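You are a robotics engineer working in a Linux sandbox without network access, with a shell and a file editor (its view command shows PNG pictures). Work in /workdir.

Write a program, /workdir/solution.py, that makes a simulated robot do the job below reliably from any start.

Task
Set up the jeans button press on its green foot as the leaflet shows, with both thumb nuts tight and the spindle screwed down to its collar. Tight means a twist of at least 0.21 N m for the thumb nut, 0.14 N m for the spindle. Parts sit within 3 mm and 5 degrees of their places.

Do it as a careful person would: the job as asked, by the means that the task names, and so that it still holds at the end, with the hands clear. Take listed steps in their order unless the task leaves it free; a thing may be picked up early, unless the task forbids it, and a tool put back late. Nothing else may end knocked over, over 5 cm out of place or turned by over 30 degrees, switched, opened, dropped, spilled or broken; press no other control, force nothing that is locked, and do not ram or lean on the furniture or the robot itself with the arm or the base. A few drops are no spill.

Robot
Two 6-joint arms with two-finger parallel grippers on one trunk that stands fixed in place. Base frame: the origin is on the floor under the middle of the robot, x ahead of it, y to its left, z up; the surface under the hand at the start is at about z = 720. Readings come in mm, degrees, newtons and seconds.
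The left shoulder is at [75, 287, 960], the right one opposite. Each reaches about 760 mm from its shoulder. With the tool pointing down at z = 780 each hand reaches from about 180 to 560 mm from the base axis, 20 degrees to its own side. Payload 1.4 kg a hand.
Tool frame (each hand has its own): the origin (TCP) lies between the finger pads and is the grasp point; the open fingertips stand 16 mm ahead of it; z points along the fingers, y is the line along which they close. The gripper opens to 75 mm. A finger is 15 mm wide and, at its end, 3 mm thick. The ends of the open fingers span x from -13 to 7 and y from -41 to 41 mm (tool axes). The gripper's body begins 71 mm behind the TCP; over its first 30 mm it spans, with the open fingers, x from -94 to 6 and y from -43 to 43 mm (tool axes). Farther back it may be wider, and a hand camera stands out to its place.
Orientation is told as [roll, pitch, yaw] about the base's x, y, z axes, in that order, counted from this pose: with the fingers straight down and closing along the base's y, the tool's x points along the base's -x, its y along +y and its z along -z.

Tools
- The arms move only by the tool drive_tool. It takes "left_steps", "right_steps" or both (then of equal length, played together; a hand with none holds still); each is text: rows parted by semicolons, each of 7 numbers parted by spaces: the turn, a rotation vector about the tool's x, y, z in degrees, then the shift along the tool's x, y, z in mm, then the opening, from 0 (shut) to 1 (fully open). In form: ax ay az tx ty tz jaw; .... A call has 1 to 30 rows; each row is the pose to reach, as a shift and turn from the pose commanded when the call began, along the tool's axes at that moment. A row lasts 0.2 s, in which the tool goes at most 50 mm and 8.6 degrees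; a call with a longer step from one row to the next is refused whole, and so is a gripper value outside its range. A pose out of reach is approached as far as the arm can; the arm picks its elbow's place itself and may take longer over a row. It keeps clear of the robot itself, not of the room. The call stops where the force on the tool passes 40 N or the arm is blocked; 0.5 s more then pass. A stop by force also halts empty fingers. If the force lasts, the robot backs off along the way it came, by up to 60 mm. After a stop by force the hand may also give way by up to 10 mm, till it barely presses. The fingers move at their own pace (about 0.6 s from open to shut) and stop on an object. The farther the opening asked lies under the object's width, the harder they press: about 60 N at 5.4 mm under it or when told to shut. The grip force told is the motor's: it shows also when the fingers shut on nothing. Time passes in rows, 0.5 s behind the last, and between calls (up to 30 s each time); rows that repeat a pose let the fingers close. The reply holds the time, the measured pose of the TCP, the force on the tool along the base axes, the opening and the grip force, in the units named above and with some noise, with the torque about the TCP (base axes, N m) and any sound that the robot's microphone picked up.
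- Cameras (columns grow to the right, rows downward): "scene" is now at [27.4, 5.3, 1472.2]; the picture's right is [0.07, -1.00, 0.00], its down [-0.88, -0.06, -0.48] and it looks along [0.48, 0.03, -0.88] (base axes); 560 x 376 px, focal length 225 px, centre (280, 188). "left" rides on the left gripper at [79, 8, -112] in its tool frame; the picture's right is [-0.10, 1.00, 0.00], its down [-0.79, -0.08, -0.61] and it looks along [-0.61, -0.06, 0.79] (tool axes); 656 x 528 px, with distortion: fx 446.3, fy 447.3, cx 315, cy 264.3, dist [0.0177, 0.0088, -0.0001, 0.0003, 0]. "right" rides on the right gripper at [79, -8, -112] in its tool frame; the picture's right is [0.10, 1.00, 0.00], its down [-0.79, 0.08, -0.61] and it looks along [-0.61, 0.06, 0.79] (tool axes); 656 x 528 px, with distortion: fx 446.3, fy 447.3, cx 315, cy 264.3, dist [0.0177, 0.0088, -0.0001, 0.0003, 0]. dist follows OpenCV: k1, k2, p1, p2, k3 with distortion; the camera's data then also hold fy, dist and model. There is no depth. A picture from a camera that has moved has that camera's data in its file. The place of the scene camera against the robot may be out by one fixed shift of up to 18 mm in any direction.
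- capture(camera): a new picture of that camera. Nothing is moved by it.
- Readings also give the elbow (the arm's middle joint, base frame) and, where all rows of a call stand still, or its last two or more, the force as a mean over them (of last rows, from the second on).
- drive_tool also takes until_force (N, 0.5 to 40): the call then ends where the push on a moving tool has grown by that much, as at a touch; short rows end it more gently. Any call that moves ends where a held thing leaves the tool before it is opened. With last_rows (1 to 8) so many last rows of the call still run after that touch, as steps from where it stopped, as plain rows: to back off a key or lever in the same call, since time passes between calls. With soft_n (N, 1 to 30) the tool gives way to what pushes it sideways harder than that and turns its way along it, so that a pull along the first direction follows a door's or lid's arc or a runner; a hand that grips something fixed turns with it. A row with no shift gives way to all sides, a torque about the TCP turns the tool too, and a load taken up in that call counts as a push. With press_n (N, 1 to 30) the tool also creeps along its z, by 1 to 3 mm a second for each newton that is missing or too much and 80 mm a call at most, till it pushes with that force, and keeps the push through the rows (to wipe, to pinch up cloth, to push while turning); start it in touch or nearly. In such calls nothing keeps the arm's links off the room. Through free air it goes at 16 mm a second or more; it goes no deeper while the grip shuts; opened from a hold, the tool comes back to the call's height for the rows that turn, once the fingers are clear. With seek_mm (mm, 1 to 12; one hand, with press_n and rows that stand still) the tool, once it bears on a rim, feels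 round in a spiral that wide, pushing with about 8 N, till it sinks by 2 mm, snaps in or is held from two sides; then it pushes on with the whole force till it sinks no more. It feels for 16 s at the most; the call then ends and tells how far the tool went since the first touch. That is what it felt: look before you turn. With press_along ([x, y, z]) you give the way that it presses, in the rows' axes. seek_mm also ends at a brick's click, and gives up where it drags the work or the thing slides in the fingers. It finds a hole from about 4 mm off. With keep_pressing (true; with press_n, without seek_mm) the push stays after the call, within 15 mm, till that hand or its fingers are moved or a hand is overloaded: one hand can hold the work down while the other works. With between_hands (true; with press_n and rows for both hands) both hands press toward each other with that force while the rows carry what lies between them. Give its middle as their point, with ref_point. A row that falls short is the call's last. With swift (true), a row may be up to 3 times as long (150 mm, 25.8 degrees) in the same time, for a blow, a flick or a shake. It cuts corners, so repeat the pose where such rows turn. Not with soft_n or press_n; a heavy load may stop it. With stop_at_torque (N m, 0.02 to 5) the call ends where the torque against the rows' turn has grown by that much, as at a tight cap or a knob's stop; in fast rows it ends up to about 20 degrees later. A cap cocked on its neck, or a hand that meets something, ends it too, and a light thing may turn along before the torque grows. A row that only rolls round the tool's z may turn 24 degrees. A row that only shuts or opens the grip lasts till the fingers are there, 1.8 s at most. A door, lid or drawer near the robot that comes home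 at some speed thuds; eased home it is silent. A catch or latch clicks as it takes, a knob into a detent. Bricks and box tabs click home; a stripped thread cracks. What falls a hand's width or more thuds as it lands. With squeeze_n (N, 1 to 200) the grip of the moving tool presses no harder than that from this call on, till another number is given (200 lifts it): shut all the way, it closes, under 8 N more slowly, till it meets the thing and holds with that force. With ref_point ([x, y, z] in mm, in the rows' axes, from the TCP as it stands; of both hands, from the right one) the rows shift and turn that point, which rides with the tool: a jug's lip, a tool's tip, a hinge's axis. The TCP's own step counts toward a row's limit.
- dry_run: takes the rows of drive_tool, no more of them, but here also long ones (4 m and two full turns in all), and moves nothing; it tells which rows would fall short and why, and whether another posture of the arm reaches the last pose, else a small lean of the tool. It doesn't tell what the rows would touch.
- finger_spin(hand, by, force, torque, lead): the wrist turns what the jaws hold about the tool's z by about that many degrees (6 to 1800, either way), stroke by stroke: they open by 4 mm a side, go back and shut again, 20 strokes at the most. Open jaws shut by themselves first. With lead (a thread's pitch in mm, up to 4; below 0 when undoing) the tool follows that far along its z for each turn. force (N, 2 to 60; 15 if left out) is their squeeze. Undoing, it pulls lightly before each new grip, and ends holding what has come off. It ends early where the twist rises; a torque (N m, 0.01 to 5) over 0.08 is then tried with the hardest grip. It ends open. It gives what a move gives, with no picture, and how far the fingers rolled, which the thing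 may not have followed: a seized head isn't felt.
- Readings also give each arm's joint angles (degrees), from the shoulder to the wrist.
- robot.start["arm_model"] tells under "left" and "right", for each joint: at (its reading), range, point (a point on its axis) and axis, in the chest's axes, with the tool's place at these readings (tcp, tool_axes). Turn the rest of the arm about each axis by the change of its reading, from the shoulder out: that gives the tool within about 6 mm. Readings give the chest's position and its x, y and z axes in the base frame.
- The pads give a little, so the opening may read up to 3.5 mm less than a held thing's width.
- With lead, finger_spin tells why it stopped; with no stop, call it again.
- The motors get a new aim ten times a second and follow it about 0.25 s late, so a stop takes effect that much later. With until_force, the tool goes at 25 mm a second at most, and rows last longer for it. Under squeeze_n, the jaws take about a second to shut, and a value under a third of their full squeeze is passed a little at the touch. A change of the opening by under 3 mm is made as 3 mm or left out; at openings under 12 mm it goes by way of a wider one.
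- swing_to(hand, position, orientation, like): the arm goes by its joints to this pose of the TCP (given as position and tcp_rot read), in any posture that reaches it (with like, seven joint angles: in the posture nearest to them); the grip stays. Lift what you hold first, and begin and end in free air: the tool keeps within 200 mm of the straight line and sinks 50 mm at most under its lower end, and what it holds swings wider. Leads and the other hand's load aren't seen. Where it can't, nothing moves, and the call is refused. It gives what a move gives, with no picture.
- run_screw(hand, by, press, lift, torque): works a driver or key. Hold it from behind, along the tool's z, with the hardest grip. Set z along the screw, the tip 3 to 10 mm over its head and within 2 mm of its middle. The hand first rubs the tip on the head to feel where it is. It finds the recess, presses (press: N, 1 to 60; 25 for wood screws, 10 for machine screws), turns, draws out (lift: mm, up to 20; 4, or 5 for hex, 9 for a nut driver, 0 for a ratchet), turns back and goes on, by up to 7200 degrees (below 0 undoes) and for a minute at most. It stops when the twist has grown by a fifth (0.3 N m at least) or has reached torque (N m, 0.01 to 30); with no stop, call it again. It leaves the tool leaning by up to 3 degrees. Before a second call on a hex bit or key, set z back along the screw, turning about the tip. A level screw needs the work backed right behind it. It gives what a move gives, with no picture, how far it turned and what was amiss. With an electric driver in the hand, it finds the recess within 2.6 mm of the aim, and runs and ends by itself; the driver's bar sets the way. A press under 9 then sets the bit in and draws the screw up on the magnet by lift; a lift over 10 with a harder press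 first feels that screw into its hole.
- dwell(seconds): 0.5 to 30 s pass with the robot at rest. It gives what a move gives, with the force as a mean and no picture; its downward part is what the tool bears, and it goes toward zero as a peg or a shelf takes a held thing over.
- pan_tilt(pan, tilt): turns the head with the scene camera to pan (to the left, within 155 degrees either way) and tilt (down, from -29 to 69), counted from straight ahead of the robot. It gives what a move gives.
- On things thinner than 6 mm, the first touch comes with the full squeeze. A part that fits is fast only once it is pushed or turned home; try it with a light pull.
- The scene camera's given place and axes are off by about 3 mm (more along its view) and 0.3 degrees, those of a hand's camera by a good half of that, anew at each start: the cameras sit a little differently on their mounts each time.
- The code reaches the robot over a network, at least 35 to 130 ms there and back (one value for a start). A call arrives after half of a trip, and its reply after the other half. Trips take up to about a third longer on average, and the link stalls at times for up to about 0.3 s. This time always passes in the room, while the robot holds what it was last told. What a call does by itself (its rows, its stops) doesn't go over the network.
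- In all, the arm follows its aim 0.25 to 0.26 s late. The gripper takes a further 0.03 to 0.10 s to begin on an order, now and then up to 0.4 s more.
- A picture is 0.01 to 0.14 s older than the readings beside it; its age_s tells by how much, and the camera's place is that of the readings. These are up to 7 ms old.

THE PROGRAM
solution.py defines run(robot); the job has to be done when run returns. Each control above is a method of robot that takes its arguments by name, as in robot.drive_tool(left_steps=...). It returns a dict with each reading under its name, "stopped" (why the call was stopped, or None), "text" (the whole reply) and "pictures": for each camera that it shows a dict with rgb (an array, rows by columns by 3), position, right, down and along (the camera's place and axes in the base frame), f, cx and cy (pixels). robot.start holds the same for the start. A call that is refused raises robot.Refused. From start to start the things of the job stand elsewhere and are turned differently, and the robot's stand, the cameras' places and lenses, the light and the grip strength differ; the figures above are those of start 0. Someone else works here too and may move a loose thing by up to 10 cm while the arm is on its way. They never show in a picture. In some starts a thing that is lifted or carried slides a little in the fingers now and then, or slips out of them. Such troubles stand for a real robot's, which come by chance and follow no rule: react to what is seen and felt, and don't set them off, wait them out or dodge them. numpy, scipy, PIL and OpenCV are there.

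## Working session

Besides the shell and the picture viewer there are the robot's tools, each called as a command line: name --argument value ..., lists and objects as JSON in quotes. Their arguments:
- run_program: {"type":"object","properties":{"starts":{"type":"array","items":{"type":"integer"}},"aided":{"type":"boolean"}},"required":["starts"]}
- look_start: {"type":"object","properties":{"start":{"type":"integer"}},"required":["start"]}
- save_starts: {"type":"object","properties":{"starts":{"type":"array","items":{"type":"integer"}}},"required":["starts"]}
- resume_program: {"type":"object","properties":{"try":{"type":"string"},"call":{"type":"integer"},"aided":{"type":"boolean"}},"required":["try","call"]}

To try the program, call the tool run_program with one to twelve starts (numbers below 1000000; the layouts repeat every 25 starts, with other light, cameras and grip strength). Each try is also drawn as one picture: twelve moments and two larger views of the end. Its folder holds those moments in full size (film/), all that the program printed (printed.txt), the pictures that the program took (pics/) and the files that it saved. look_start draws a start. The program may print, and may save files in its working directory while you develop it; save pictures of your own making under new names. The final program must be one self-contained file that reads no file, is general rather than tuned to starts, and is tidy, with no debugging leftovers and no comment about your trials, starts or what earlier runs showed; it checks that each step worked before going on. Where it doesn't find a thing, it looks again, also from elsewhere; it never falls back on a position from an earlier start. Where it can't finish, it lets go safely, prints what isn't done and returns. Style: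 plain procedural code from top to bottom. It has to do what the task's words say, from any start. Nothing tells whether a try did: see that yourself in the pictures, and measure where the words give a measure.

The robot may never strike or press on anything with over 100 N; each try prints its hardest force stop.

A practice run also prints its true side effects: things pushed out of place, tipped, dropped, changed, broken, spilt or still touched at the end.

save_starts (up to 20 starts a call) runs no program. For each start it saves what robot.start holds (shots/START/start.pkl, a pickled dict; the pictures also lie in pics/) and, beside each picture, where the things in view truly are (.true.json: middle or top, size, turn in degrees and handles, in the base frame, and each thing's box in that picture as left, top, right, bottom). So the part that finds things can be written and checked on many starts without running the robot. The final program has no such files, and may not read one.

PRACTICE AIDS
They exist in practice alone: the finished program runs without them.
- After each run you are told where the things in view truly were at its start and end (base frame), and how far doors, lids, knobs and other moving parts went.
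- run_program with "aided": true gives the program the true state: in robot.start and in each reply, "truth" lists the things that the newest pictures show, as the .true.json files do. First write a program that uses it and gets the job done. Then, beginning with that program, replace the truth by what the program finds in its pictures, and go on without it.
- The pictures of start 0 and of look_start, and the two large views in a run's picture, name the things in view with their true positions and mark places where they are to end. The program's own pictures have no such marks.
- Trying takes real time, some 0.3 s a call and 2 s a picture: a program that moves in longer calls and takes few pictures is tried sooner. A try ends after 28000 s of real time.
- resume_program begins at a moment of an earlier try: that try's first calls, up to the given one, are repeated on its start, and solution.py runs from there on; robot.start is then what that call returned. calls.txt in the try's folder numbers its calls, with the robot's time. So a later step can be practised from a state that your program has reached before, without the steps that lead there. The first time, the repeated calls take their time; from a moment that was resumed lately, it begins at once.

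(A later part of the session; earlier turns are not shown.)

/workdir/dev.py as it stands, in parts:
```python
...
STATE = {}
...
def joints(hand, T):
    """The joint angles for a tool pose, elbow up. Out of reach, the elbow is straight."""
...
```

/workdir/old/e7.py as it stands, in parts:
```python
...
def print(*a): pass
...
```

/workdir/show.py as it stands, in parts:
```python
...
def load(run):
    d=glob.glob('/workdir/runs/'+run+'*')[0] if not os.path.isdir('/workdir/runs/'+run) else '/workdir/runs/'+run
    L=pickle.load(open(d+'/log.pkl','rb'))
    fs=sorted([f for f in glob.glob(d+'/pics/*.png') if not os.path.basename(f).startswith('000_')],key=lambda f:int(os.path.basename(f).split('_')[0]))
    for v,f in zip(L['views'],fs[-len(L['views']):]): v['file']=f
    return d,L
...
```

run_program --starts '[0,1,2,3,4,5,6,7,8,9,10,11]' --aided true

```text
start 0: the program ran to its end; ended at 1303 s after 784 calls; force stops 0; side effects: none; picture: runs/039_start0/film.png
truly, at the start (base frame, mm): cup die middle [437.0, -98.0, 756.0], turned -97.0 degrees; punch plate middle [431.0, 342.0, 743.0], turned -79.0 degrees; bridge middle [257.0, 10.0, 733.0], turned 108.0 degrees; spring sleeve middle [541.0, 149.0, 738.0], turned 28.0 degrees; spring sleeve middle [396.0, 216.0, 738.0], turned -64.0 degrees; thumb nut middle [375.0, -266.0, 728.0], turned -21.0 degrees; thumb nut middle [299.0, -253.0, 728.0], turned 111.0 degrees; spindle middle [426.0, -183.0, 765.0], turned -97.0 degrees; die block middle [431.0, -143.0, 738.0], turned -97.0 degrees; scrap tray middle [417.0, -425.0, 737.0], turned -90.0 degrees; plate rest middle [431.0, 342.0, 731.0], turned -79.0 degrees
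truly, at the end (base frame, mm): cup die middle [417.0, 50.0, 742.0], turned -50.0 degrees; punch plate middle [417.0, 50.0, 779.0], turned 90.0 degrees; bridge middle [418.0, 51.0, 825.0], turned 90.0 degrees; spring sleeve middle [417.0, 102.0, 760.0], turned -83.0 degrees; thumb nut middle [417.0, -2.0, 838.0], turned 7.0 degrees; thumb nut middle [417.0, 102.0, 838.0], turned -158.0 degrees; spindle middle [418.0, 51.0, 835.0], turned -80.0 degrees; plate rest middle [430.0, 341.0, 731.0], turned -79.0 degrees; scrap tray middle [417.0, -425.0, 737.0], turned -90.0 degrees; clamp nut middle [407.0, -650.0, 869.0], turned -90.0 degrees; grader lid middle [407.0, -650.0, 844.0], turned -90.0 degrees; red sieve middle [407.0, -650.0, 822.0], turned -90.0 degrees; die block middle [430.0, -143.0, 738.0], turned -97.0 degrees; cracked sieve middle [407.0, -650.0, 801.0], turned -90.0 degrees
The spindle: the right hand was stopped: stopped in row 7 (right hand): the held thing left the tool.
DONE

start 1: the program ran to its end; ended at 829 s after 549 calls; force stops 0; side effects: none; picture: runs/039_start1/film.png
truly, at the start (base frame, mm): cup die middle [566.0, -102.0, 756.0], turned -106.0 degrees; punch plate middle [549.0, 328.0, 743.0], turned -84.0 degrees; bridge middle [343.0, 193.0, 733.0], turned 101.0 degrees; spring sleeve middle [652.0, 336.0, 738.0], turned 149.0 degrees; spring sleeve middle [374.0, 60.0, 738.0], turned -5.0 degrees; thumb nut middle [379.0, -48.0, 728.0], turned -180.0 degrees; thumb nut middle [561.0, 152.0, 728.0], turned 73.0 degrees; spindle middle [542.0, -184.0, 765.0], turned -106.0 degrees; plate rest middle [549.0, 328.0, 731.0], turned -84.0 degrees; die block middle [554.0, -146.0, 738.0], turned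 -106.0 degrees
truly, at the end (base frame, mm): cup die middle [467.0, 100.0, 742.0], turned -100.0 degrees; punch plate middle [468.0, 100.0, 779.0], turned -90.0 degrees; bridge middle [467.0, 100.0, 825.0], turned 90.0 degrees; spring sleeve middle [467.0, 152.0, 760.0], turned 122.0 degrees; spring sleeve middle [468.0, 48.0, 760.0], turned -13.0 degrees; thumb nut middle [467.0, 48.0, 838.0], turned -79.0 degrees; thumb nut middle [561.0, 152.0, 728.0], turned 73.0 degrees; spindle middle [542.0, -183.0, 765.0], turned -106.0 degrees; die block middle [553.0, -145.0, 738.0], turned -106.0 degrees; leaflet middle [745.0, 42.0, 853.0], turned -88.0 degrees; plate rest middle [549.0, 328.0, 731.0], turned -84.0 degrees; clamp nut middle [457.0, -600.0, 869.0], turned -90.0 degrees; grader lid middle [457.0, -600.0, 844.0], turned -90.0 degrees; scrap tray middle [467.0, -375.0, 737.0], turned -90.0 degrees; red sieve middle [457.0, -600.0, 822.0], turned -90.0 degrees; cracked sieve middle [457.0, -600.0, 801.0], turned -90.0 degrees
The nut: stopped in row 4 (left hand): the held thing left the tool.
The nut: stopped in row 4 (left hand): the held thing left the tool.
The nut: stopped in row 4 (left hand): the held thing left the tool.
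The nut: stopped in row 4 (left hand): the held thing left the tool.
The nut: stopped in row 4 (left hand): the held thing left the tool.
The nut: stopped in row 4 (left hand): the held thing left the tool.
The nut: stopped in row 4 (left hand): the held thing left the tool.
The nut: stopped in row 4 (left hand): the held thing left the tool.
^^^^^^^^^^^
  File "solution.py", line 1744, in fit_part
    raise Trouble('the %s is not in its place' % name)
<run_path>.Trouble: the nut is not in its place

start 2: the program ran to its end; ended at 200 s after 128 calls; force stops 0; side effects: none; picture: runs/039_start2/film.png
truly, at the start (base frame, mm): cup die middle [496.0, -81.0, 756.0], turned -109.0 degrees; punch plate middle [455.0, 237.0, 743.0], turned -74.0 degrees; bridge middle [558.0, 76.0, 733.0], turned -12.0 degrees; spring sleeve middle [263.0, 108.0, 738.0], turned 20.0 degrees; spring sleeve middle [462.0, 346.0, 738.0], turned -69.0 degrees; thumb nut middle [353.0, -103.0, 728.0], turned 59.0 degrees; thumb nut middle [340.0, -181.0, 728.0], turned 149.0 degrees; spindle middle [468.0, -161.0, 765.0], turned -109.0 degrees; die block middle [481.0, -123.0, 738.0], turned -109.0 degrees; plate rest middle [455.0, 237.0, 731.0], turned -74.0 degrees; scrap tray middle [417.0, -425.0, 737.0], turned -90.0 degrees
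truly, at the end (base frame, mm): cup die middle [496.0, -81.0, 756.0], turned -109.0 degrees; punch plate middle [455.0, 237.0, 743.0], turned -74.0 degrees; bridge middle [558.0, 76.0, 733.0], turned -12.0 degrees; spring sleeve middle [263.0, 108.0, 738.0], turned 20.0 degrees; spring sleeve middle [462.0, 346.0, 738.0], turned -69.0 degrees; thumb nut middle [353.0, -103.0, 728.0], turned 59.0 degrees; thumb nut middle [340.0, -181.0, 728.0], turned 149.0 degrees; spindle middle [468.0, -161.0, 765.0], turned -109.0 degrees; die block middle [481.0, -123.0, 738.0], turned -109.0 degrees; scrap tray middle [417.0, -425.0, 737.0], turned -90.0 degrees; leaflet middle [767.0, 24.0, 853.0], turned -86.0 degrees; plate rest middle [455.0, 237.0, 731.0], turned -74.0 degrees
The die: it is out of reach.
The die: it is out of reach.
The die: it is out of reach.
The die: it is out of reach.
The die: it is out of reach.
The die: it is out of reach.
The die: it is out of reach.
The die: it is out of reach.
^^^^^^^^^^^
  File "solution.py", line 1744, in fit_part
    raise Trouble('the %s is not in its place' % name)
<run_path>.Trouble: the die is not in its place

start 3: the program ran to its end; ended at 1298 s after 783 calls; force stops 0; side effects: none; picture: runs/039_start3/film.png
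truly, at the start (base frame, mm): cup die middle [541.0, -169.0, 756.0], turned -78.0 degrees; punch plate middle [575.0, 249.0, 743.0], turned -82.0 degrees; bridge middle [446.0, 279.0, 733.0], turned -40.0 degrees; spring sleeve middle [432.0, 173.0, 738.0], turned -99.0 degrees; thumb nut middle [626.0, 65.0, 728.0], turned 127.0 degrees; thumb nut middle [450.0, 87.0, 728.0], turned -9.0 degrees; spindle middle [559.0, -253.0, 765.0], turned -78.0 degrees; plate rest middle [575.0, 249.0, 731.0], turned -82.0 degrees; die block middle [550.0, -213.0, 738.0], turned -78.0 degrees
truly, at the end (base frame, mm): cup die middle [517.0, 50.0, 742.0], turned -90.0 degrees; punch plate middle [518.0, 50.0, 779.0], turned -90.0 degrees; bridge middle [516.0, 50.0, 825.0], turned -90.0 degrees; spring sleeve middle [518.0, -2.0, 760.0], turned -111.0 degrees; thumb nut middle [517.0, 102.0, 838.0], turned 178.0 degrees; thumb nut middle [517.0, -2.0, 838.0], turned 63.0 degrees; spindle middle [516.0, 50.0, 835.0], turned -20.0 degrees; scrap tray middle [517.0, -425.0, 737.0], turned -90.0 degrees; die block middle [549.0, -214.0, 738.0], turned -78.0 degrees; grader lid middle [507.0, -650.0, 844.0], turned -90.0 degrees
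DONE

start 4: the program ran to its end; ended at 1379 s after 917 calls; force stops 0; side effects: press spindle is still touched; picture: runs/039_start4/film.png
truly, at the start (base frame, mm): cup die middle [447.0, -45.0, 756.0], turned -81.0 degrees; punch plate middle [529.0, 301.0, 743.0], turned -112.0 degrees; bridge middle [345.0, 65.0, 733.0], turned 79.0 degrees; spring sleeve middle [603.0, 116.0, 738.0], turned 54.0 degrees; spring sleeve middle [416.0, 252.0, 738.0], turned 68.0 degrees; thumb nut middle [614.0, -49.0, 728.0], turned 97.0 degrees; thumb nut middle [347.0, -177.0, 728.0], turned 14.0 degrees; spindle middle [460.0, -129.0, 765.0], turned -81.0 degrees; clamp nut middle [457.0, -550.0, 869.0], turned -90.0 degrees; grader lid middle [457.0, -550.0, 844.0], turned -90.0 degrees; red sieve middle [457.0, -550.0, 822.0], turned -90.0 degrees; cracked sieve middle [457.0, -550.0, 801.0], turned -90.0 degrees; blue sieve middle [457.0, -550.0, 780.0], turned -90.0 degrees; green sieve middle [457.0, -550.0, 759.0], turned -90.0 degrees; grader base middle [457.0, -550.0, 795.0], turned -90.0 degrees; scrap tray middle [467.0, -325.0, 737.0], turned -90.0 degrees
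truly, at the end (base frame, mm): cup die middle [467.0, 150.0, 742.0], turned -50.0 degrees; punch plate middle [467.0, 151.0, 779.0], turned 90.0 degrees; bridge middle [467.0, 150.0, 825.0], turned 90.0 degrees; spring sleeve middle [467.0, 98.0, 760.0], turned 37.0 degrees; spring sleeve middle [467.0, 202.0, 760.0], turned 59.0 degrees; thumb nut middle [467.0, 202.0, 838.0], turned -178.0 degrees; thumb nut middle [467.0, 98.0, 838.0], turned 137.0 degrees; spindle middle [467.0, 150.0, 845.0], turned -81.0 degrees; plate rest middle [529.0, 301.0, 731.0], turned -112.0 degrees; die block middle [452.0, -88.0, 738.0], turned -81.0 degrees; leaflet middle [773.0, 218.0, 853.0], turned -79.0 degrees; clamp nut middle [457.0, -550.0, 869.0], turned -90.0 degrees; grader lid middle [457.0, -550.0, 844.0], turned -90.0 degrees; red sieve middle [457.0, -550.0, 822.0], turned -90.0 degrees; cracked sieve middle [457.0, -550.0, 801.0], turned -90.0 degrees; scrap tray middle [467.0, -325.0, 737.0], turned -90.0 degrees
The nut: it is tight before it is down.
The spindle: it sticks short of its place.
The spindle: it sticks short of its place.
The spindle: it sticks short of its place.
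The spindle: it sticks short of its place.
The spindle: it sticks short of its place.
The spindle: it sticks short of its place.
The spindle: it sticks short of its place.
The spindle: it sticks short of its place.
^^^^^^^
  File "solution.py", line 1744, in fit_part
    raise Trouble('the %s is not in its place' % name)
<run_path>.Trouble: the spindle is not in its place

start 5: the program ran to its end; ended at 427 s after 303 calls; force stops 0; side effects: none; picture: runs/039_start5/film.png
truly, at the start (base frame, mm): cup die middle [541.0, -212.0, 756.0], turned -140.0 degrees; punch plate middle [659.0, 85.0, 743.0], turned -136.0 degrees; bridge middle [624.0, -86.0, 733.0], turned 100.0 degrees; spring sleeve middle [281.0, -52.0, 738.0], turned -177.0 degrees; spring sleeve middle [521.0, 145.0, 738.0], turned 57.0 degrees; thumb nut middle [440.0, 38.0, 728.0], turned 11.0 degrees; thumb nut middle [346.0, 5.0, 728.0], turned 6.0 degrees; spindle middle [476.0, -266.0, 765.0], turned -140.0 degrees; die block middle [507.0, -241.0, 738.0], turned -140.0 degrees; scrap tray middle [136.0, -383.0, 737.0], turned -135.0 degrees; leaflet middle [705.0, -314.0, 853.0], turned -136.0 degrees
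truly, at the end (base frame, mm): cup die middle [472.0, -48.0, 742.0], turned 165.0 degrees; punch plate middle [372.0, 138.0, 733.0], turned 122.0 degrees; bridge middle [624.0, -86.0, 733.0], turned 100.0 degrees; spring sleeve middle [435.0, -84.0, 760.0], turned -162.0 degrees; spring sleeve middle [508.0, -10.0, 760.0], turned 38.0 degrees; thumb nut middle [440.0, 38.0, 728.0], turned 11.0 degrees; thumb nut middle [346.0, 5.0, 728.0], turned 6.0 degrees; spindle middle [475.0, -266.0, 765.0], turned -140.0 degrees; plate rest middle [658.0, 86.0, 731.0], turned -136.0 degrees; die block middle [506.0, -240.0, 738.0], turned -140.0 degrees
The plate: it is not where it was seen.
The plate: it is not where it was seen.
The plate: it is not where it was seen.
The plate: it is not where it was seen.
The plate: it is not where it was seen.
The plate: it is not where it was seen.
The plate: it is not where it was seen.
The plate: it is not where it was seen.
^^^^^^^^^
  File "solution.py", line 1744, in fit_part
    raise Trouble('the %s is not in its place' % name)
<run_path>.Trouble: the plate is not in its place

start 6: the program ran to its end; ended at 436 s after 294 calls; force stops 0; side effects: none; picture: runs/039_start6/film.png
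truly, at the start (base frame, mm): cup die middle [519.0, -196.0, 756.0], turned -78.0 degrees; punch plate middle [690.0, 260.0, 743.0], turned -89.0 degrees; bridge middle [463.0, 402.0, 733.0], turned -80.0 degrees; spring sleeve middle [423.0, 282.0, 738.0], turned -63.0 degrees; spring sleeve middle [410.0, 22.0, 738.0], turned 10.0 degrees; thumb nut middle [412.0, 149.0, 728.0], turned -139.0 degrees; thumb nut middle [649.0, 21.0, 728.0], turned -150.0 degrees; spindle middle [536.0, -279.0, 765.0], turned -78.0 degrees; die block middle [528.0, -240.0, 738.0], turned -78.0 degrees
truly, at the end (base frame, mm): cup die middle [517.0, 50.0, 742.0], turned -90.0 degrees; punch plate middle [380.0, 9.0, 736.0], turned -46.0 degrees; bridge middle [463.0, 402.0, 733.0], turned -80.0 degrees; spring sleeve middle [518.0, -2.0, 760.0], turned -93.0 degrees; spring sleeve middle [517.0, 102.0, 760.0], turned 30.0 degrees; thumb nut middle [412.0, 149.0, 728.0], turned -139.0 degrees; thumb nut middle [649.0, 21.0, 728.0], turned -150.0 degrees; spindle middle [535.0, -279.0, 765.0], turned -78.0 degrees; plate rest middle [689.0, 260.0, 731.0], turned -88.0 degrees; leaflet middle [861.0, 25.0, 853.0], turned -86.0 degrees; clamp nut middle [507.0, -650.0, 869.0], turned -90.0 degrees; scrap tray middle [517.0, -425.0, 737.0], turned -90.0 degrees; die block middle [527.0, -240.0, 738.0], turned -78.0 degrees; grader lid middle [507.0, -650.0, 844.0], turned -90.0 degrees
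The sleeve: it stands short of its place.
The plate: it is not where it was seen.
The plate: it is not where it was seen.
The plate: it is not where it was seen.
The plate: it is not where it was seen.
The plate: it is not where it was seen.
The plate: it is not where it was seen.
The plate: it is not where it was seen.
The plate: it is not where it was seen.
^^^^^^^^^
  File "solution.py", line 1744, in fit_part
    raise Trouble('the %s is not in its place' % name)
<run_path>.Trouble: the plate is not in its place

start 7: the program ran to its end; ended at 201 s after 128 calls; force stops 0; side effects: none; picture: runs/039_start7/film.png
truly, at the start (base frame, mm): cup die middle [542.0, -54.0, 756.0], turned -111.0 degrees; punch plate middle [448.0, 249.0, 743.0], turned -70.0 degrees; bridge middle [296.0, 318.0, 733.0], turned 114.0 degrees; spring sleeve middle [491.0, 357.0, 738.0], turned -73.0 degrees; spring sleeve middle [527.0, 167.0, 738.0], turned -37.0 degrees; thumb nut middle [412.0, -292.0, 728.0], turned -154.0 degrees; thumb nut middle [517.0, 57.0, 728.0], turned -39.0 degrees; spindle middle [511.0, -133.0, 765.0], turned -111.0 degrees; plate rest middle [448.0, 249.0, 731.0], turned -70.0 degrees; die block middle [525.0, -96.0, 738.0], turned -111.0 degrees
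truly, at the end (base frame, mm): cup die middle [542.0, -54.0, 756.0], turned -111.0 degrees; punch plate middle [448.0, 249.0, 743.0], turned -70.0 degrees; bridge middle [296.0, 318.0, 733.0], turned 114.0 degrees; spring sleeve middle [491.0, 357.0, 738.0], turned -73.0 degrees; spring sleeve middle [527.0, 167.0, 738.0], turned -37.0 degrees; thumb nut middle [412.0, -292.0, 728.0], turned -154.0 degrees; thumb nut middle [517.0, 57.0, 728.0], turned -39.0 degrees; spindle middle [511.0, -133.0, 765.0], turned -111.0 degrees; die block middle [525.0, -96.0, 738.0], turned -111.0 degrees; scrap tray middle [417.0, -425.0, 737.0], turned -90.0 degrees; leaflet middle [735.0, 19.0, 853.0], turned -91.0 degrees; plate rest middle [448.0, 249.0, 731.0], turned -70.0 degrees
The die: it is out of reach.
The die: it is out of reach.
The die: it is out of reach.
The die: it is out of reach.
The die: it is out of reach.
The die: it is out of reach.
The die: it is out of reach.
The die: it is out of reach.
^^^^^^^^^^^
  File "solution.py", line 1744, in fit_part
    raise Trouble('the %s is not in its place' % name)
<run_path>.Trouble: the die is not in its place

start 8: the program ran to its end; ended at 1357 s after 804 calls; force stops 0; side effects: none; picture: runs/039_start8/film.png
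truly, at the start (base frame, mm): cup die middle [403.0, -144.0, 756.0], turned -119.0 degrees; punch plate middle [489.0, 301.0, 743.0], turned -120.0 degrees; bridge middle [512.0, 112.0, 733.0], turned -107.0 degrees; spring sleeve middle [352.0, 328.0, 738.0], turned -127.0 degrees; spring sleeve middle [571.0, 9.0, 738.0], turned 59.0 degrees; thumb nut middle [316.0, 112.0, 728.0], turned 86.0 degrees; thumb nut middle [552.0, -96.0, 728.0], turned -178.0 degrees; spindle middle [363.0, -219.0, 765.0], turned -119.0 degrees; die block middle [382.0, -184.0, 738.0], turned -119.0 degrees; plate rest middle [489.0, 301.0, 731.0], turned -120.0 degrees; scrap tray middle [417.0, -425.0, 737.0], turned -90.0 degrees
truly, at the end (base frame, mm): cup die middle [418.0, 50.0, 742.0], turned -80.0 degrees; punch plate middle [417.0, 50.0, 779.0], turned 90.0 degrees; bridge middle [417.0, 50.0, 825.0], turned -90.0 degrees; spring sleeve middle [416.0, 102.0, 760.0], turned 115.0 degrees; spring sleeve middle [417.0, -2.0, 760.0], turned 73.0 degrees; thumb nut middle [417.0, -2.0, 838.0], turned 130.0 degrees; thumb nut middle [417.0, 102.0, 838.0], turned -128.0 degrees; spindle middle [417.0, 50.0, 835.0], turned -80.0 degrees; clamp nut middle [407.0, -650.0, 869.0], turned -90.0 degrees; scrap tray middle [417.0, -425.0, 737.0], turned -90.0 degrees; die block middle [382.0, -183.0, 738.0], turned -118.0 degrees; plate rest middle [489.0, 301.0, 731.0], turned -120.0 degrees; grader lid middle [407.0, -650.0, 844.0], turned -90.0 degrees; red sieve middle [407.0, -650.0, 822.0], turned -90.0 degrees; cracked sieve middle [407.0, -650.0, 801.0], turned -90.0 degrees
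The sleeve: it is not where it was seen.
The sleeve: the fingers did not get round it.
DONE

start 9: the program ran to its end; ended at 531 s after 393 calls; force stops 2, the hardest at 40 N; side effects: press nut1 is still touched; picture: runs/039_start9/film.png
truly, at the start (base frame, mm): cup die middle [452.0, -185.0, 756.0], turned -64.0 degrees; punch plate middle [545.0, 285.0, 743.0], turned -78.0 degrees; bridge middle [427.0, 284.0, 733.0], turned 101.0 degrees; spring sleeve middle [387.0, 176.0, 738.0], turned 168.0 degrees; spring sleeve middle [430.0, 88.0, 738.0], turned -33.0 degrees; thumb nut middle [660.0, 60.0, 728.0], turned 2.0 degrees; thumb nut middle [402.0, -104.0, 728.0], turned -100.0 degrees; spindle middle [489.0, -261.0, 765.0], turned -64.0 degrees; die block middle [472.0, -225.0, 738.0], turned -64.0 degrees; plate rest middle [545.0, 285.0, 731.0], turned -78.0 degrees
truly, at the end (base frame, mm): cup die middle [517.0, 50.0, 742.0], turned -10.0 degrees; punch plate middle [518.0, 50.0, 779.0], turned -90.0 degrees; bridge middle [518.0, 49.0, 825.0], turned 90.0 degrees; spring sleeve middle [518.0, 102.0, 760.0], turned 166.0 degrees; spring sleeve middle [517.0, -2.0, 760.0], turned -31.0 degrees; thumb nut middle [660.0, 60.0, 728.0], turned 2.0 degrees; thumb nut middle [513.0, -1.0, 852.0], turned -32.0 degrees; spindle middle [488.0, -259.0, 765.0], turned -64.0 degrees; die block middle [470.0, -223.0, 738.0], turned -64.0 degrees; plate rest middle [545.0, 285.0, 731.0], turned -78.0 degrees; leaflet middle [843.0, -9.0, 853.0], turned -94.0 degrees; scrap tray middle [517.0, -425.0, 737.0], turned -90.0 degrees
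The nut: a pose is out of reach.
The nut: a pose is out of reach.
The nut: it does not come in line with its place.
The nut: the right hand was stopped: a pose is out of reach.
The nut: a pose is out of reach.
The nut: it does not come in line with its place.
The nut: the right hand was stopped: a pose is out of reach.
The nut: the right hand was stopped: a pose is out of reach.
^^^^^^^^^^^
  File "solution.py", line 1744, in fit_part
    raise Trouble('the %s is not in its place' % name)
<run_path>.Trouble: the nut is not in its place

start 10: the program ran to its end; ended at 801 s after 554 calls; force stops 0; side effects: none; picture: runs/039_start10/film.png
truly, at the start (base frame, mm): cup die middle [477.0, -129.0, 756.0], turned -62.0 degrees; punch plate middle [663.0, 233.0, 743.0], turned -73.0 degrees; bridge middle [406.0, 205.0, 733.0], turned 104.0 degrees; spring sleeve middle [440.0, 6.0, 738.0], turned -71.0 degrees; spring sleeve middle [522.0, 267.0, 738.0], turned -87.0 degrees; thumb nut middle [613.0, -82.0, 728.0], turned -149.0 degrees; spindle middle [517.0, -204.0, 765.0], turned -62.0 degrees; die block middle [498.0, -169.0, 738.0], turned -62.0 degrees; plate rest middle [663.0, 233.0, 731.0], turned -73.0 degrees
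truly, at the end (base frame, mm): 
The nut: it is not to be seen in its place.
The nut: its thread does not take.
The nut: it is not to be seen in its place.
The nut: no hand can take it to its place.
The nut: no hand can take it to its place.
The nut: no hand can take it to its place.
The nut: no hand can take it to its place.
The nut: no hand can take it to its place.
^^^^^^^^^^^
  File "solution.py", line 1744, in fit_part
    raise Trouble('the %s is not in its place' % name)
<run_path>.Trouble: the nut is not in its place

start 11: the program ran to its end; ended at 1635 s after 948 calls; force stops 0; side effects: none; picture: runs/039_start11/film.png
truly, at the start (base frame, mm): cup die middle [617.0, -48.0, 756.0], turned -102.0 degrees; punch plate middle [508.0, 297.0, 743.0], turned -82.0 degrees; bridge middle [499.0, 466.0, 733.0], turned 142.0 degrees; spring sleeve middle [383.0, 277.0, 738.0], turned 153.0 degrees; spring sleeve middle [406.0, 341.0, 738.0], turned 178.0 degrees; thumb nut middle [427.0, -7.0, 728.0], turned -168.0 degrees; thumb nut middle [391.0, -126.0, 728.0], turned 149.0 degrees; spindle middle [600.0, -131.0, 765.0], turned -102.0 degrees; plate rest middle [508.0, 297.0, 731.0], turned -82.0 degrees; die block middle [608.0, -92.0, 738.0], turned -102.0 degrees
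truly, at the end (base frame, mm): cup die middle [517.0, 100.0, 742.0], turned -79.0 degrees; punch plate middle [517.0, 100.0, 779.0], turned -90.0 degrees; bridge middle [517.0, 100.0, 825.0], turned 89.0 degrees; spring sleeve middle [517.0, 152.0, 760.0], turned 131.0 degrees; spring sleeve middle [517.0, 48.0, 760.0], turned 144.0 degrees; thumb nut middle [517.0, 48.0, 838.0], turned -110.0 degrees; thumb nut middle [517.0, 152.0, 838.0], turned -123.0 degrees; spindle middle [517.0, 100.0, 835.0], turned -80.0 degrees; clamp nut middle [507.0, -600.0, 869.0], turned -90.0 degrees; grader lid middle [507.0, -600.0, 844.0], turned -90.0 degrees; scrap tray middle [517.0, -375.0, 737.0], turned -90.0 degrees; plate rest middle [508.0, 297.0, 731.0], turned -82.0 degrees; red sieve middle [507.0, -600.0, 822.0], turned -90.0 degrees; cracked sieve middle [507.0, -600.0, 801.0], turned -90.0 degrees
DONE
```

```bash
cd /workdir
sed -i 's/\[(round(f\[.share.\], 2), f\[.good.\]) for f in fits\]/[(round(float(f["share"]), 2), f["good"]) for f in fits]/' src/i_take.py
f(){ sed 's/np.float64//g' runs/039_start$1/debug.txt; }
f 1 | grep -A22 "FITTED nut" | cut -c1-210; echo; f 2 | sed -n '13,22p' | cut -c1-210; f 7 | sed -n '15,20p' | cut -c1-210
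```

```text
[46 71] survey bridge 0.95 [556.  75.] sleeve 0.90 [462. 350.] sleeve 0.85 [261. 110.] nut 0.93 [ 335. -182.] nut 0.91 [ 348. -104.] full b 0.94 [ 479. -125.] plate  0.91 [452. 240.]
[46 71] errors [-0.5 -0.5  0.5 -0.1  1.1 -0.9 -0.2 -1.8 -1.7 -0.2  0.2  0.1  0.1 -0.1  0.5  0.3 -0.7 -1.2  2.8 -3.9  1.8 -0.3 -0.  -0.1 -7.7 -4.1 -0.4 -0.9] foot [415.3  50.1 719.1]
[47 71] survey bridge 0.96 [557.  76.] sleeve 0.90 [462. 350.] sleeve 0.86 [262. 110.] nut 0.93 [ 336. -182.] nut 0.91 [ 348. -104.] full b 0.94 [ 479. -125.] plate  0.91 [452. 241.]
[47 71] plan {'ease': 0.48, 'name': 'die', 'hand': 'right', 'tilt': 20, 'yaw': 29.0, 'seat_yaw': 359.63}
[51 79]   near 0.88 [((0.88), 371), ((0.87), 368)] [ 478.  -123.8  716.3] [-1.  -1.7 -3.7  0.2 -0.4  1.5]
[51 79]   near 0.76 [((0.88), 89), ((0.88), 89)] [493.  -81.1 751.8] [ 0.1 -0.  -0.2  0.   0.   0. ]
[51 79] TROUBLE die it is out of reach [([496.0, -81.0, 756.0], -109.0, 0), ([481.0, -123.0, 738.0], -109.0, 0)]
[56 86]   press 0.8 496 [-0.8 -0.2 -0.1  0.   0.  -0. ]
[56 86]   seen die 0.16 16 [-0.5 -0.7  4.   0.2 -0.1 -0. ] TRUE []
[58 90] survey bridge 0.96 [557.  76.] sleeve 0.91 [462. 350.] sleeve 0.85 [261. 110.] nut 0.93 [ 336. -182.] nut 0.91 [ 351. -104.] full b 0.94 [ 479. -125.] plate  0.91 [452. 241.]
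[47 70] survey bridge 0.96 [301. 316.] sleeve 0.91 [498. 356.] sleeve 0.90 [535. 166.] nut 0.95 [523.  55.] nut 0.94 [ 419. -293.] full b 0.94 [531. -99.] plate  0.90 [454. 246.]
[47 70] plan {'ease': 0.48, 'name': 'die', 'hand': 'right', 'tilt': 20, 'yaw': 19.0, 'seat_yaw': 359.3}
[51 77]   near 0.86 [((0.88), 382), ((0.88), 381)] [530.1 -99.3 716.5] [ 0.8 -1.  -3.5  0.3 -0.2 -0.8]
[51 77]   near 0.77 [((0.89), 90), ((0.89), 90)] [546.8 -57.2 752. ] [-0.1  0.1 -0.3  0.   0.  -0. ]
[51 77] TROUBLE die it is out of reach [([542.0, -54.0, 756.0], -111.0, 0), ([525.0, -96.0, 738.0], -111.0, 0)]
[56 85]   press 0.82 509 [-0.3 -0.1 -0.1 -0.  -0.  -0. ]
```

```bash
cd /workdir && f(){ sed 's/np.float64//g' runs/039_start$1/debug.txt; }
f 1 | grep -A42 "strokes" | head -52 | cut -c1-170; echo; f 4 | grep -B12 -A12 "tight before" | cut -c1-170
```

```text
[315 428] strokes left 15 69.09 -130.91
[319 439]   press 0.69 93 [ 0.3 -1.1  0.6  0.  -0.  -0.1]
[319 439]   seen nut 0.74 87 [-1.5  0.6  8.   0.6 -0.3 -0. ] TRUE [([467.0, 48.0, 845.0], 95.0, 0)]
[323 449]   twist 0.08 grip 30.2 gap 27.2 rise 8.01 2.22
[329 466]   twist 0.12 grip 29.2 gap 26.8 rise 7.32 5.17
[335 482]   twist 0.1 grip 29.4 gap 26.4 rise 6.62 4.69
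[340 491]   press 0.72 115 [-0.4  1.9 -0.4  0.  -0.  -0.1]
[340 491]   seen nut 0.78 91 [-1.   0.1  5.5  0.7 -0.6 -0. ] TRUE [([467.0, 48.0, 843.0], -145.0, 0)]
[343 500]   twist 0.09 grip 29.7 gap 27.2 rise 5.53 4.45
[349 517]   twist 0.09 grip 29.7 gap 26.8 rise 4.84 4.01
[355 533]   twist 0.11 grip 29.6 gap 26.4 rise 4.14 3.35
[360 542]   press 0.69 113 [-0.2 -0.3 -0.2  0.  -0.  -0. ]
[360 542]   seen nut 0.78 91 [-0.8  0.1  3.3  0.5 -0.6 -0. ] TRUE [([467.0, 48.0, 841.0], -25.0, 0)]
[363 551]   twist 0.08 grip 30.1 gap 27.2 rise 3.3 2.21
[374 570]   twist 0.09 grip 29.4 gap 26.4 rise 2.6 1.52
[385 590]   twist 0.1 grip 29.7 gap 26.4 rise 1.91 0.15
[390 599]   press 0.71 120 [ 0.1 -0.1 -0.1  0.  -0.   0. ]
[390 599]   seen nut 0.75 88 [-0.8  0.2  1.4  0.4 -0.6 -0. ] TRUE [([467.0, 48.0, 839.0], 96.0, 0)]
[397 610]   twist 0.3 grip 28.0 gap 26.8 rise 1.38 -2.37
[398 611]   twist 0.4 grip 30.1 gap 27.2 rise 1.38 -1.66
[403 620]   press 0.7 117 [ 0.5  0.3  0.2  0.  -0.  -0. ]
[403 620]   seen nut 0.74 87 [-0.6  0.   0.7  0.3 -0.5 -0. ] TRUE [([467.0, 48.0, 838.0], -76.0, 0)]
[405 624]   twist 0.33 grip 40.2 gap 26.8 rise 0.66 1.75
[407 626]   twist 0.26 grip 31.4 gap 25.2 rise 0.66 1.98
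[408 628]   STOP stopped in row 4 (left hand): the held thing left the tool; the commanded pose is now the measured one left joints allow a turn about the tool's z of: [1
[408 628] TROUBLE nut stopped in row 4 (left hand): the held thing left the tool; the commanded pose is now the measured one [([467.0, 48.0, 838.0], -76.0, 0), ([561.0, 1
[416 636]   press 0.7 71 [ 0.6 -2.2  1.8 -0.   0.1  0.1]
[416 636]   seen nut 0.85 100 [ 0.4  0.4 -0.3 -0.1  0.4  0. ] TRUE [([467.0, 48.0, 838.0], -77.0, 0)]
[416 636] strokes left 15 69.09 -130.91
[419 642]   press 0.71 106 [ 0.1 -0.7 -0.1  0.  -0.1 -0.1]
[419 642]   seen nut 0.77 90 [-1.5  0.6  1.2  0.3 -0.1 -0. ] TRUE [([467.0, 48.0, 838.0], -77.0, 0)]
[422 647]   twist 0.31 grip 30.5 gap 27.2 rise 1.24 0.63
[423 649]   twist 0.28 grip 29.9 gap 26.4 rise 1.24 0.28
[424 651]   STOP stopped in row 4 (left hand): the held thing left the tool; the commanded pose is now the measured one left joints allow a turn about the tool's z of: [1
[424 651] TROUBLE nut stopped in row 4 (left hand): the held thing left the tool; the commanded pose is now the measured one [([467.0, 48.0, 838.0], -77.0, 0), ([561.0, 1
[432 658]   press 0.71 72 [-2.1 -0.8  2.5  0.   0.1  0. ]
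[432 658]   seen nut 0.87 103 [ 0.4  0.2 -0.8  0.2  0.7  0. ] TRUE [([467.0, 48.0, 838.0], -77.0, 0)]
[432 658] strokes left 15 69.09 -130.91
[435 665]   press 0.7 101 [ 0.2 -0.6 -0.1  0.  -0.1 -0.1]
[435 665]   seen nut 0.74 87 [-1.3  0.5  0.9  0.1 -0.4 -0. ] TRUE [([467.0, 48.0, 838.0], -77.0, 0)]
[438 669]   twist 0.29 grip 30.3 gap 27.2 rise 0.94 2.21
[440 672]   STOP stopped in row 4 (left hand): the held thing left the tool; the commanded pose is now the measured one left joints allow a turn about the tool's z of: [1
[440 672] TROUBLE nut stopped in row 4 (left hand): the held thing left the tool; the commanded pose is now the measured one [([467.0, 48.0, 838.0], -77.0, 0), ([561.0, 1
[448 681]   press 0.67 70 [-2.6 -0.5  2.5  0.   0.1  0. ]
[448 681]   seen nut 0.84 99 [ 0.6  0.4 -0.5  0.   0.7  0. ] TRUE [([467.0, 48.0, 838.0], -77.0, 0)]
[448 681] strokes left 15 69.09 -130.91
[451 687]   press 0.69 100 [ 0.2 -0.6 -0.   0.  -0.  -0.1]
[451 687]   seen nut 0.75 88 [-1.2  0.3  0.8  0.  -0.4 -0. ] TRUE [([467.0, 48.0, 838.0], -77.0, 0)]
[454 692]   twist 0.3 grip 31.0 gap 27.2 rise 0.83 2.37
[455 693]   twist 0.33 grip 30.8 gap 27.2 rise 0.83 2.48
[457 697]   STOP stopped in row 4 (left hand): the held thing left the tool; the commanded pose is now the measured one left joints allow a turn about the tool's z of: [1
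[457 697] TROUBLE nut stopped in row 4 (left hand): the held thing left the tool; the commanded pose is now the measured one [([467.0, 48.0, 838.0], -77.0, 0), ([561.0, 1

[348 536]   twist 0.07 grip 31.9 gap 26.7 rise 3.92 2.85
[353 546]   press 0.89 113 [-0.1  0.3  0.2  0.   0.  -0. ]
[353 546]   seen nut 0.81 96 [-1.4 -0.2  3.1  0.3 -0.1 -0. ] TRUE [([467.0, 98.0, 840.0], 128.0, 0)]
[356 555]   twist 0.07 grip 32.0 gap 26.7 rise 3.08 2.43
[367 576]   twist 0.06 grip 32.9 gap 26.7 rise 2.35 1.36
[378 596]   twist 0.07 grip 32.9 gap 26.7 rise 1.62 0.83
[383 606]   press 0.94 116 [-0.  -0.1 -0.3  0.   0.   0. ]
[383 606]   seen nut 0.81 96 [-1.4 -0.2  0.8  0.2 -0.3 -0. ] TRUE [([467.0, 98.0, 838.0], -142.0, 0)]
[387 612]   twist 0.46 grip 32.8 gap 26.9 rise 0.84 2.31
[388 613]   twist 0.46 grip 34.3 gap 26.9 rise 0.84 1.41
[393 617]   press 0.46 32 [-1.3 -0.7 -0.3  0.  -0.  -0. ]
[393 617]   seen nut 0.84 98 [ 1.6 -0.3  2.7  0.3  0.1  0. ] TRUE [([467.0, 98.0, 838.0], 137.0, 0)]
[393 617] TROUBLE nut it is tight before it is down [([614.0, -49.0, 728.0], 97.0, 0), ([467.0, 98.0, 838.0], 137.0, 0), ([457.0, -550.0, 869.0], -90.0, 0)]
[396 620]   press 0.8 86 [ 0.9 -1.7  1.5 -0.   0.1  0.1]
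[396 620]   seen nut 0.86 102 [ 0.6  0.8 -0.   0.1  0.5  0. ] TRUE [([467.0, 98.0, 838.0], 137.0, 0)]
[396 620] strokes left 15 84.26 -125.74
[399 628]   press 0.86 86 [-0.3  1.2 -0.4  0.  -0.  -0.1]
[399 628]   seen nut 0.81 96 [-1.1 -0.2  0.5 -0.3 -0.1  0. ] TRUE [([467.0, 98.0, 838.0], 137.0, 0)]
[402 632]   twist 0.47 grip 30.5 gap 26.9 rise 0.52 0.04
[403 633]   twist 0.45 grip 32.1 gap 26.9 rise 0.52 0.38
[408 638]   press 0.58 88 [-0.4 -0.9  0.9 -0.   0.   0. ]
[408 638]   seen nut 0.82 97 [-0.6  1.2  1.   0.5 -0.3 -0. ] TRUE [([467.0, 98.0, 838.0], 136.0, 0)]
[408 638] FITTED nut 1
[410 643] survey nut 0.92 [608. -39.] full b 0.91 [446. -82.] plate  0.64 [527. 311.]
[410 643] plan {'ease': 0.71, 'name': 'nut', 'hand': 'left', 'tilt': 45, 'yaw': 330.0, 'seat_yaw': 77.24}
```

```bash
cd /workdir && f(){ sed 's/np.float64//g' runs/039_start$1/debug.txt; }
f 9 | grep -A48 "FITTED bridge" | cut -c1-190; python3 - <<'E'
from dev import *
L=pickle.load(open('runs/039_start9/log.pkl','rb')); STATE.update(L['state'])
for t in L['trace']:
    if 335<t['call']<362: print(t['call'],joints(t['hand'],t['cmd']),joints(t['hand'],t['read']),t['F'],(t['stopped'] or '')[:60])
print(STATE['errors'])
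E
```

```text
[301 403] FITTED bridge 0
[303 407] survey nut 0.91 [ 391. -115.] nut 0.90 [652.  52.] full b 0.89 [ 465. -237.] plate  0.78 [543. 281.]
[303 407] plan {'ease': 0.81, 'name': 'nut', 'hand': 'right', 'tilt': 30, 'yaw': 30.0, 'seat_yaw': 102.83}
[307 413]   near 0.87 [((0.9), 106), ((0.9), 106)] [ 390.3 -111.6  719. ] [-0.7  3.2 -1.  -0.  -0.   0. ]
[310 417]   near 0.89 [((0.81), 96), ((0.81), 96)] [ 389.6 -109.8  718.7] [-0.7  1.8 -0.4  0.   0.   0. ]
[313 422]     down 1 [ 1.  -0.1 -0.2] 0.58
[314 424]   gripped 26.8 27.0 [-0.3 -0.8  0.8  0.3 -0.2 -0.4]
[317 426]   in hand nut 0.77 62 [-0.7 -0.5 -1.   0.4 -0.3 -0. ] y 0.9
[320 433]   in hand nut 0.78 63 [-0.  -0.1  0.   0.  -0.1 -0. ] y 0.8
[320 433]   press 0.89 85 [ 0.8 -1.5  0.9 -0.1 -0.  -0. ]
[322 437]     down 1 [ 2.8 -1.3  2. ] 0.47
[324 438]   in hand nut 0.8 65 [-0.1 -0.1  0.1 -0.1 -0.1  0. ] y 0.8
[324 438]   press 0.89 73 [ 0.9 -0.9 -0.2  0.  -0.   0.1]
[324 438]    lined [-1.1  1.4 -1.5 -0.   0.1 -0.1]
[325 441]     down 0 [0.1 0.6 1.9] 0.4
[327 442]   in hand nut 0.75 61 [-0.1 -0.   0.  -0.  -0.   0. ] y 0.8
[327 442]   press 0.92 78 [ 1.2 -0.7  0.2  0.1  0.   0.1]
[327 442]    lined [ 0.9  0.7 -1.6 -0.1  0.  -0. ]
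[328 443]   blocked rise 17.19 xy [ 3.6 -0.6] lag [ 0.3 -0.9  1.6 -1.  -0.3 -0.4] T -0.05 F 1.5 gap 26.8 26.4
[329 448] turned rise 23.5 xy [10.4 10.7] lag [-0.1  4.8 -1.8  4.9  0.1 -0.4] T 0.18 F 9.6 gap 26.5 25.9
[329 448] TROUBLE nut a pose is out of reach [([660.0, 60.0, 728.0], 2.0, 0), ([515.0, -1.0, 854.0], -27.0, 1)]
[333 458]   in hand nut 0.67 55 [-0.5 -0.3 -0.4  0.2 -0.3 -0. ] y 0.8
[333 458]   press 0.88 84 [ 0.9 -2.1  1.1 -0.1 -0.  -0.1]
[335 462]     down 1 [-0.8  0.1 -0.8] 0.47
[337 463]   in hand nut 0.67 54 [-0.2 -0.2  0.2  0.  -0.3 -0. ] y 0.7
[337 463]   press 0.9 71 [ 1.4 -0.5 -0.1  0.  -0.   0.2]
[337 463]    lined [ 1.3  1.4  0.1 -0.1 -0.   0.1]
[338 466]     down 0 [ 0.1 -0.4  2. ] 0.8
[340 467]   in hand nut 0.73 59 [-0.1 -0.   0.1  0.   0.   0. ] y 0.7
[340 467]   press 0.93 80 [ 1.4 -2.5  0.5  0.1  0.   0.1]
[340 467]    lined [ 2.   1.3 -2.8 -0.1  0.   0.1]
[340 467] TROUBLE nut a pose is out of reach [([660.0, 60.0, 728.0], 2.0, 0), ([514.0, -1.0, 855.0], -30.0, 2)]
[343 469]   in hand nut 0.7 57 [ 0.  0. -0. -0.  0.  0.] y 0.8
[343 469]   press 0.9 77 [ 3.1 -0.3 -0.5  0.1  0.1  0.1]
[345 474]     down 1 [ 0.7  0.  -0.6] 0.4
[347 475]   in hand nut 0.72 58 [-0.1 -0.1  0.1 -0.1 -0.  -0. ] y 0.7
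[347 475]   press 0.94 75 [ 1.5 -1.7  0.7  0.  -0.   0.1]
[347 475]    lined [ 1.1  1.3  1.2 -0.   0.   0.1]
[349 480]     down 1 [-2.   4.   1.8] 1.52
[351 481]   in hand nut 0.81 66 [ 0.4  0.2 -0.1 -0.2  0.2 -0. ] y 0.7
[351 481]   press 0.16 12 [ 0.7 -0.2  0.9 -0.  -0.   0. ]
[351 481]    lined [ 4.1 -4.5  4.4 -0.1 -0.2  0.1]
[351 481] TROUBLE nut it does not come in line with its place [([660.0, 60.0, 728.0], 2.0, 0), ([506.0, 4.0, 846.0], -30.0, 1)]
[354 484]   in hand nut 0.8 66 [ 0.2  0.2 -0.1 -0.1  0.   0. ] y 0.7
[354 484]   press 0.83 81 [ 0.8 -0.8 -1.2  0.   0.  -0. ]
[356 488]     down 1 [-7.  -4.5 -3.5] 2.26
[358 489]   in hand nut 0.83 67 [ 0.2  0.2 -0.1 -0.  -0.  -0. ] y 0.8
[358 489]   press 0.82 72 [ 1.3 -3.2  0.7  0.1  0.   0.1]
[358 489]    lined [10.7  5.3  4.4  0.3 -0.2 -0.4]
338 [28.5 67.2 26.4 74.  31.  70. ] [28.3 65.8 28.2 72.9 30.4 70.3] [-10.1, -4.7, -2.7] 
341 [28.7 61.2 35.2 70.4 29.3 70.1] [28.5 60.1 34.3 70.9 29.5 70.2] [0.8, -1.2, 2.8] 
344 [29.  66.7 28.5 73.1 29.3 70. ] [28.7 64.9 30.6 72.  29.5 70.4] [-4.5, -2.9, 0.1] 
345 [29.  66.8 28.1 72.9 30.7 69.7] [28.7 65.2 30.1 71.6 29.9 69.9] [-7.2, -3.2, -1.6] 
348 [29.  69.4 22.8 75.8 30.8 69.5] [28.7 66.2 23.4 72.9 30.4 69.9] [-9.0, -4.8, 3.8] 
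349 [28.9 70.6 23.7 77.  30.8 69.9] [28.9 67.1 25.9 73.7 31.  69.1] [-14.8, -6.7, 1.3] 
352 [28.5 63.2 35.1 72.4 29.5 70.7] [28.7 61.  36.9 71.4 30.  70.6] [-8.5, -4.2, 0.2] 
355 [28.7 67.8 28.9 74.3 28.9 70.4] [28.7 64.3 32.5 73.8 29.4 70.1] [-11.2, -4.5, 0.4] 
356 [28.7 68.5 27.1 73.2 28.9 70.8] [28.7 65.9 29.3 74.3 29.1 70.9] [-9.8, -5.2, 1.1] 
359 [28.3 63.2 33.8 69.9 30.6 70.6] [28.3 62.8 33.8 69.8 29.9 71. ] [5.5, 2.9, 1.7] 
[ -2.3  -0.2  -0.2   0.5   2.   -4.1   0.8   0.2  -2.1  -0.1   0.1   0.1  -0.3   0.1  -0.4   3.6  -1.7   2.2   1.   -3.3   2.5  -0.1  -0.1  -0.2 -19.4  10.4  -1.3  -0.9]
```

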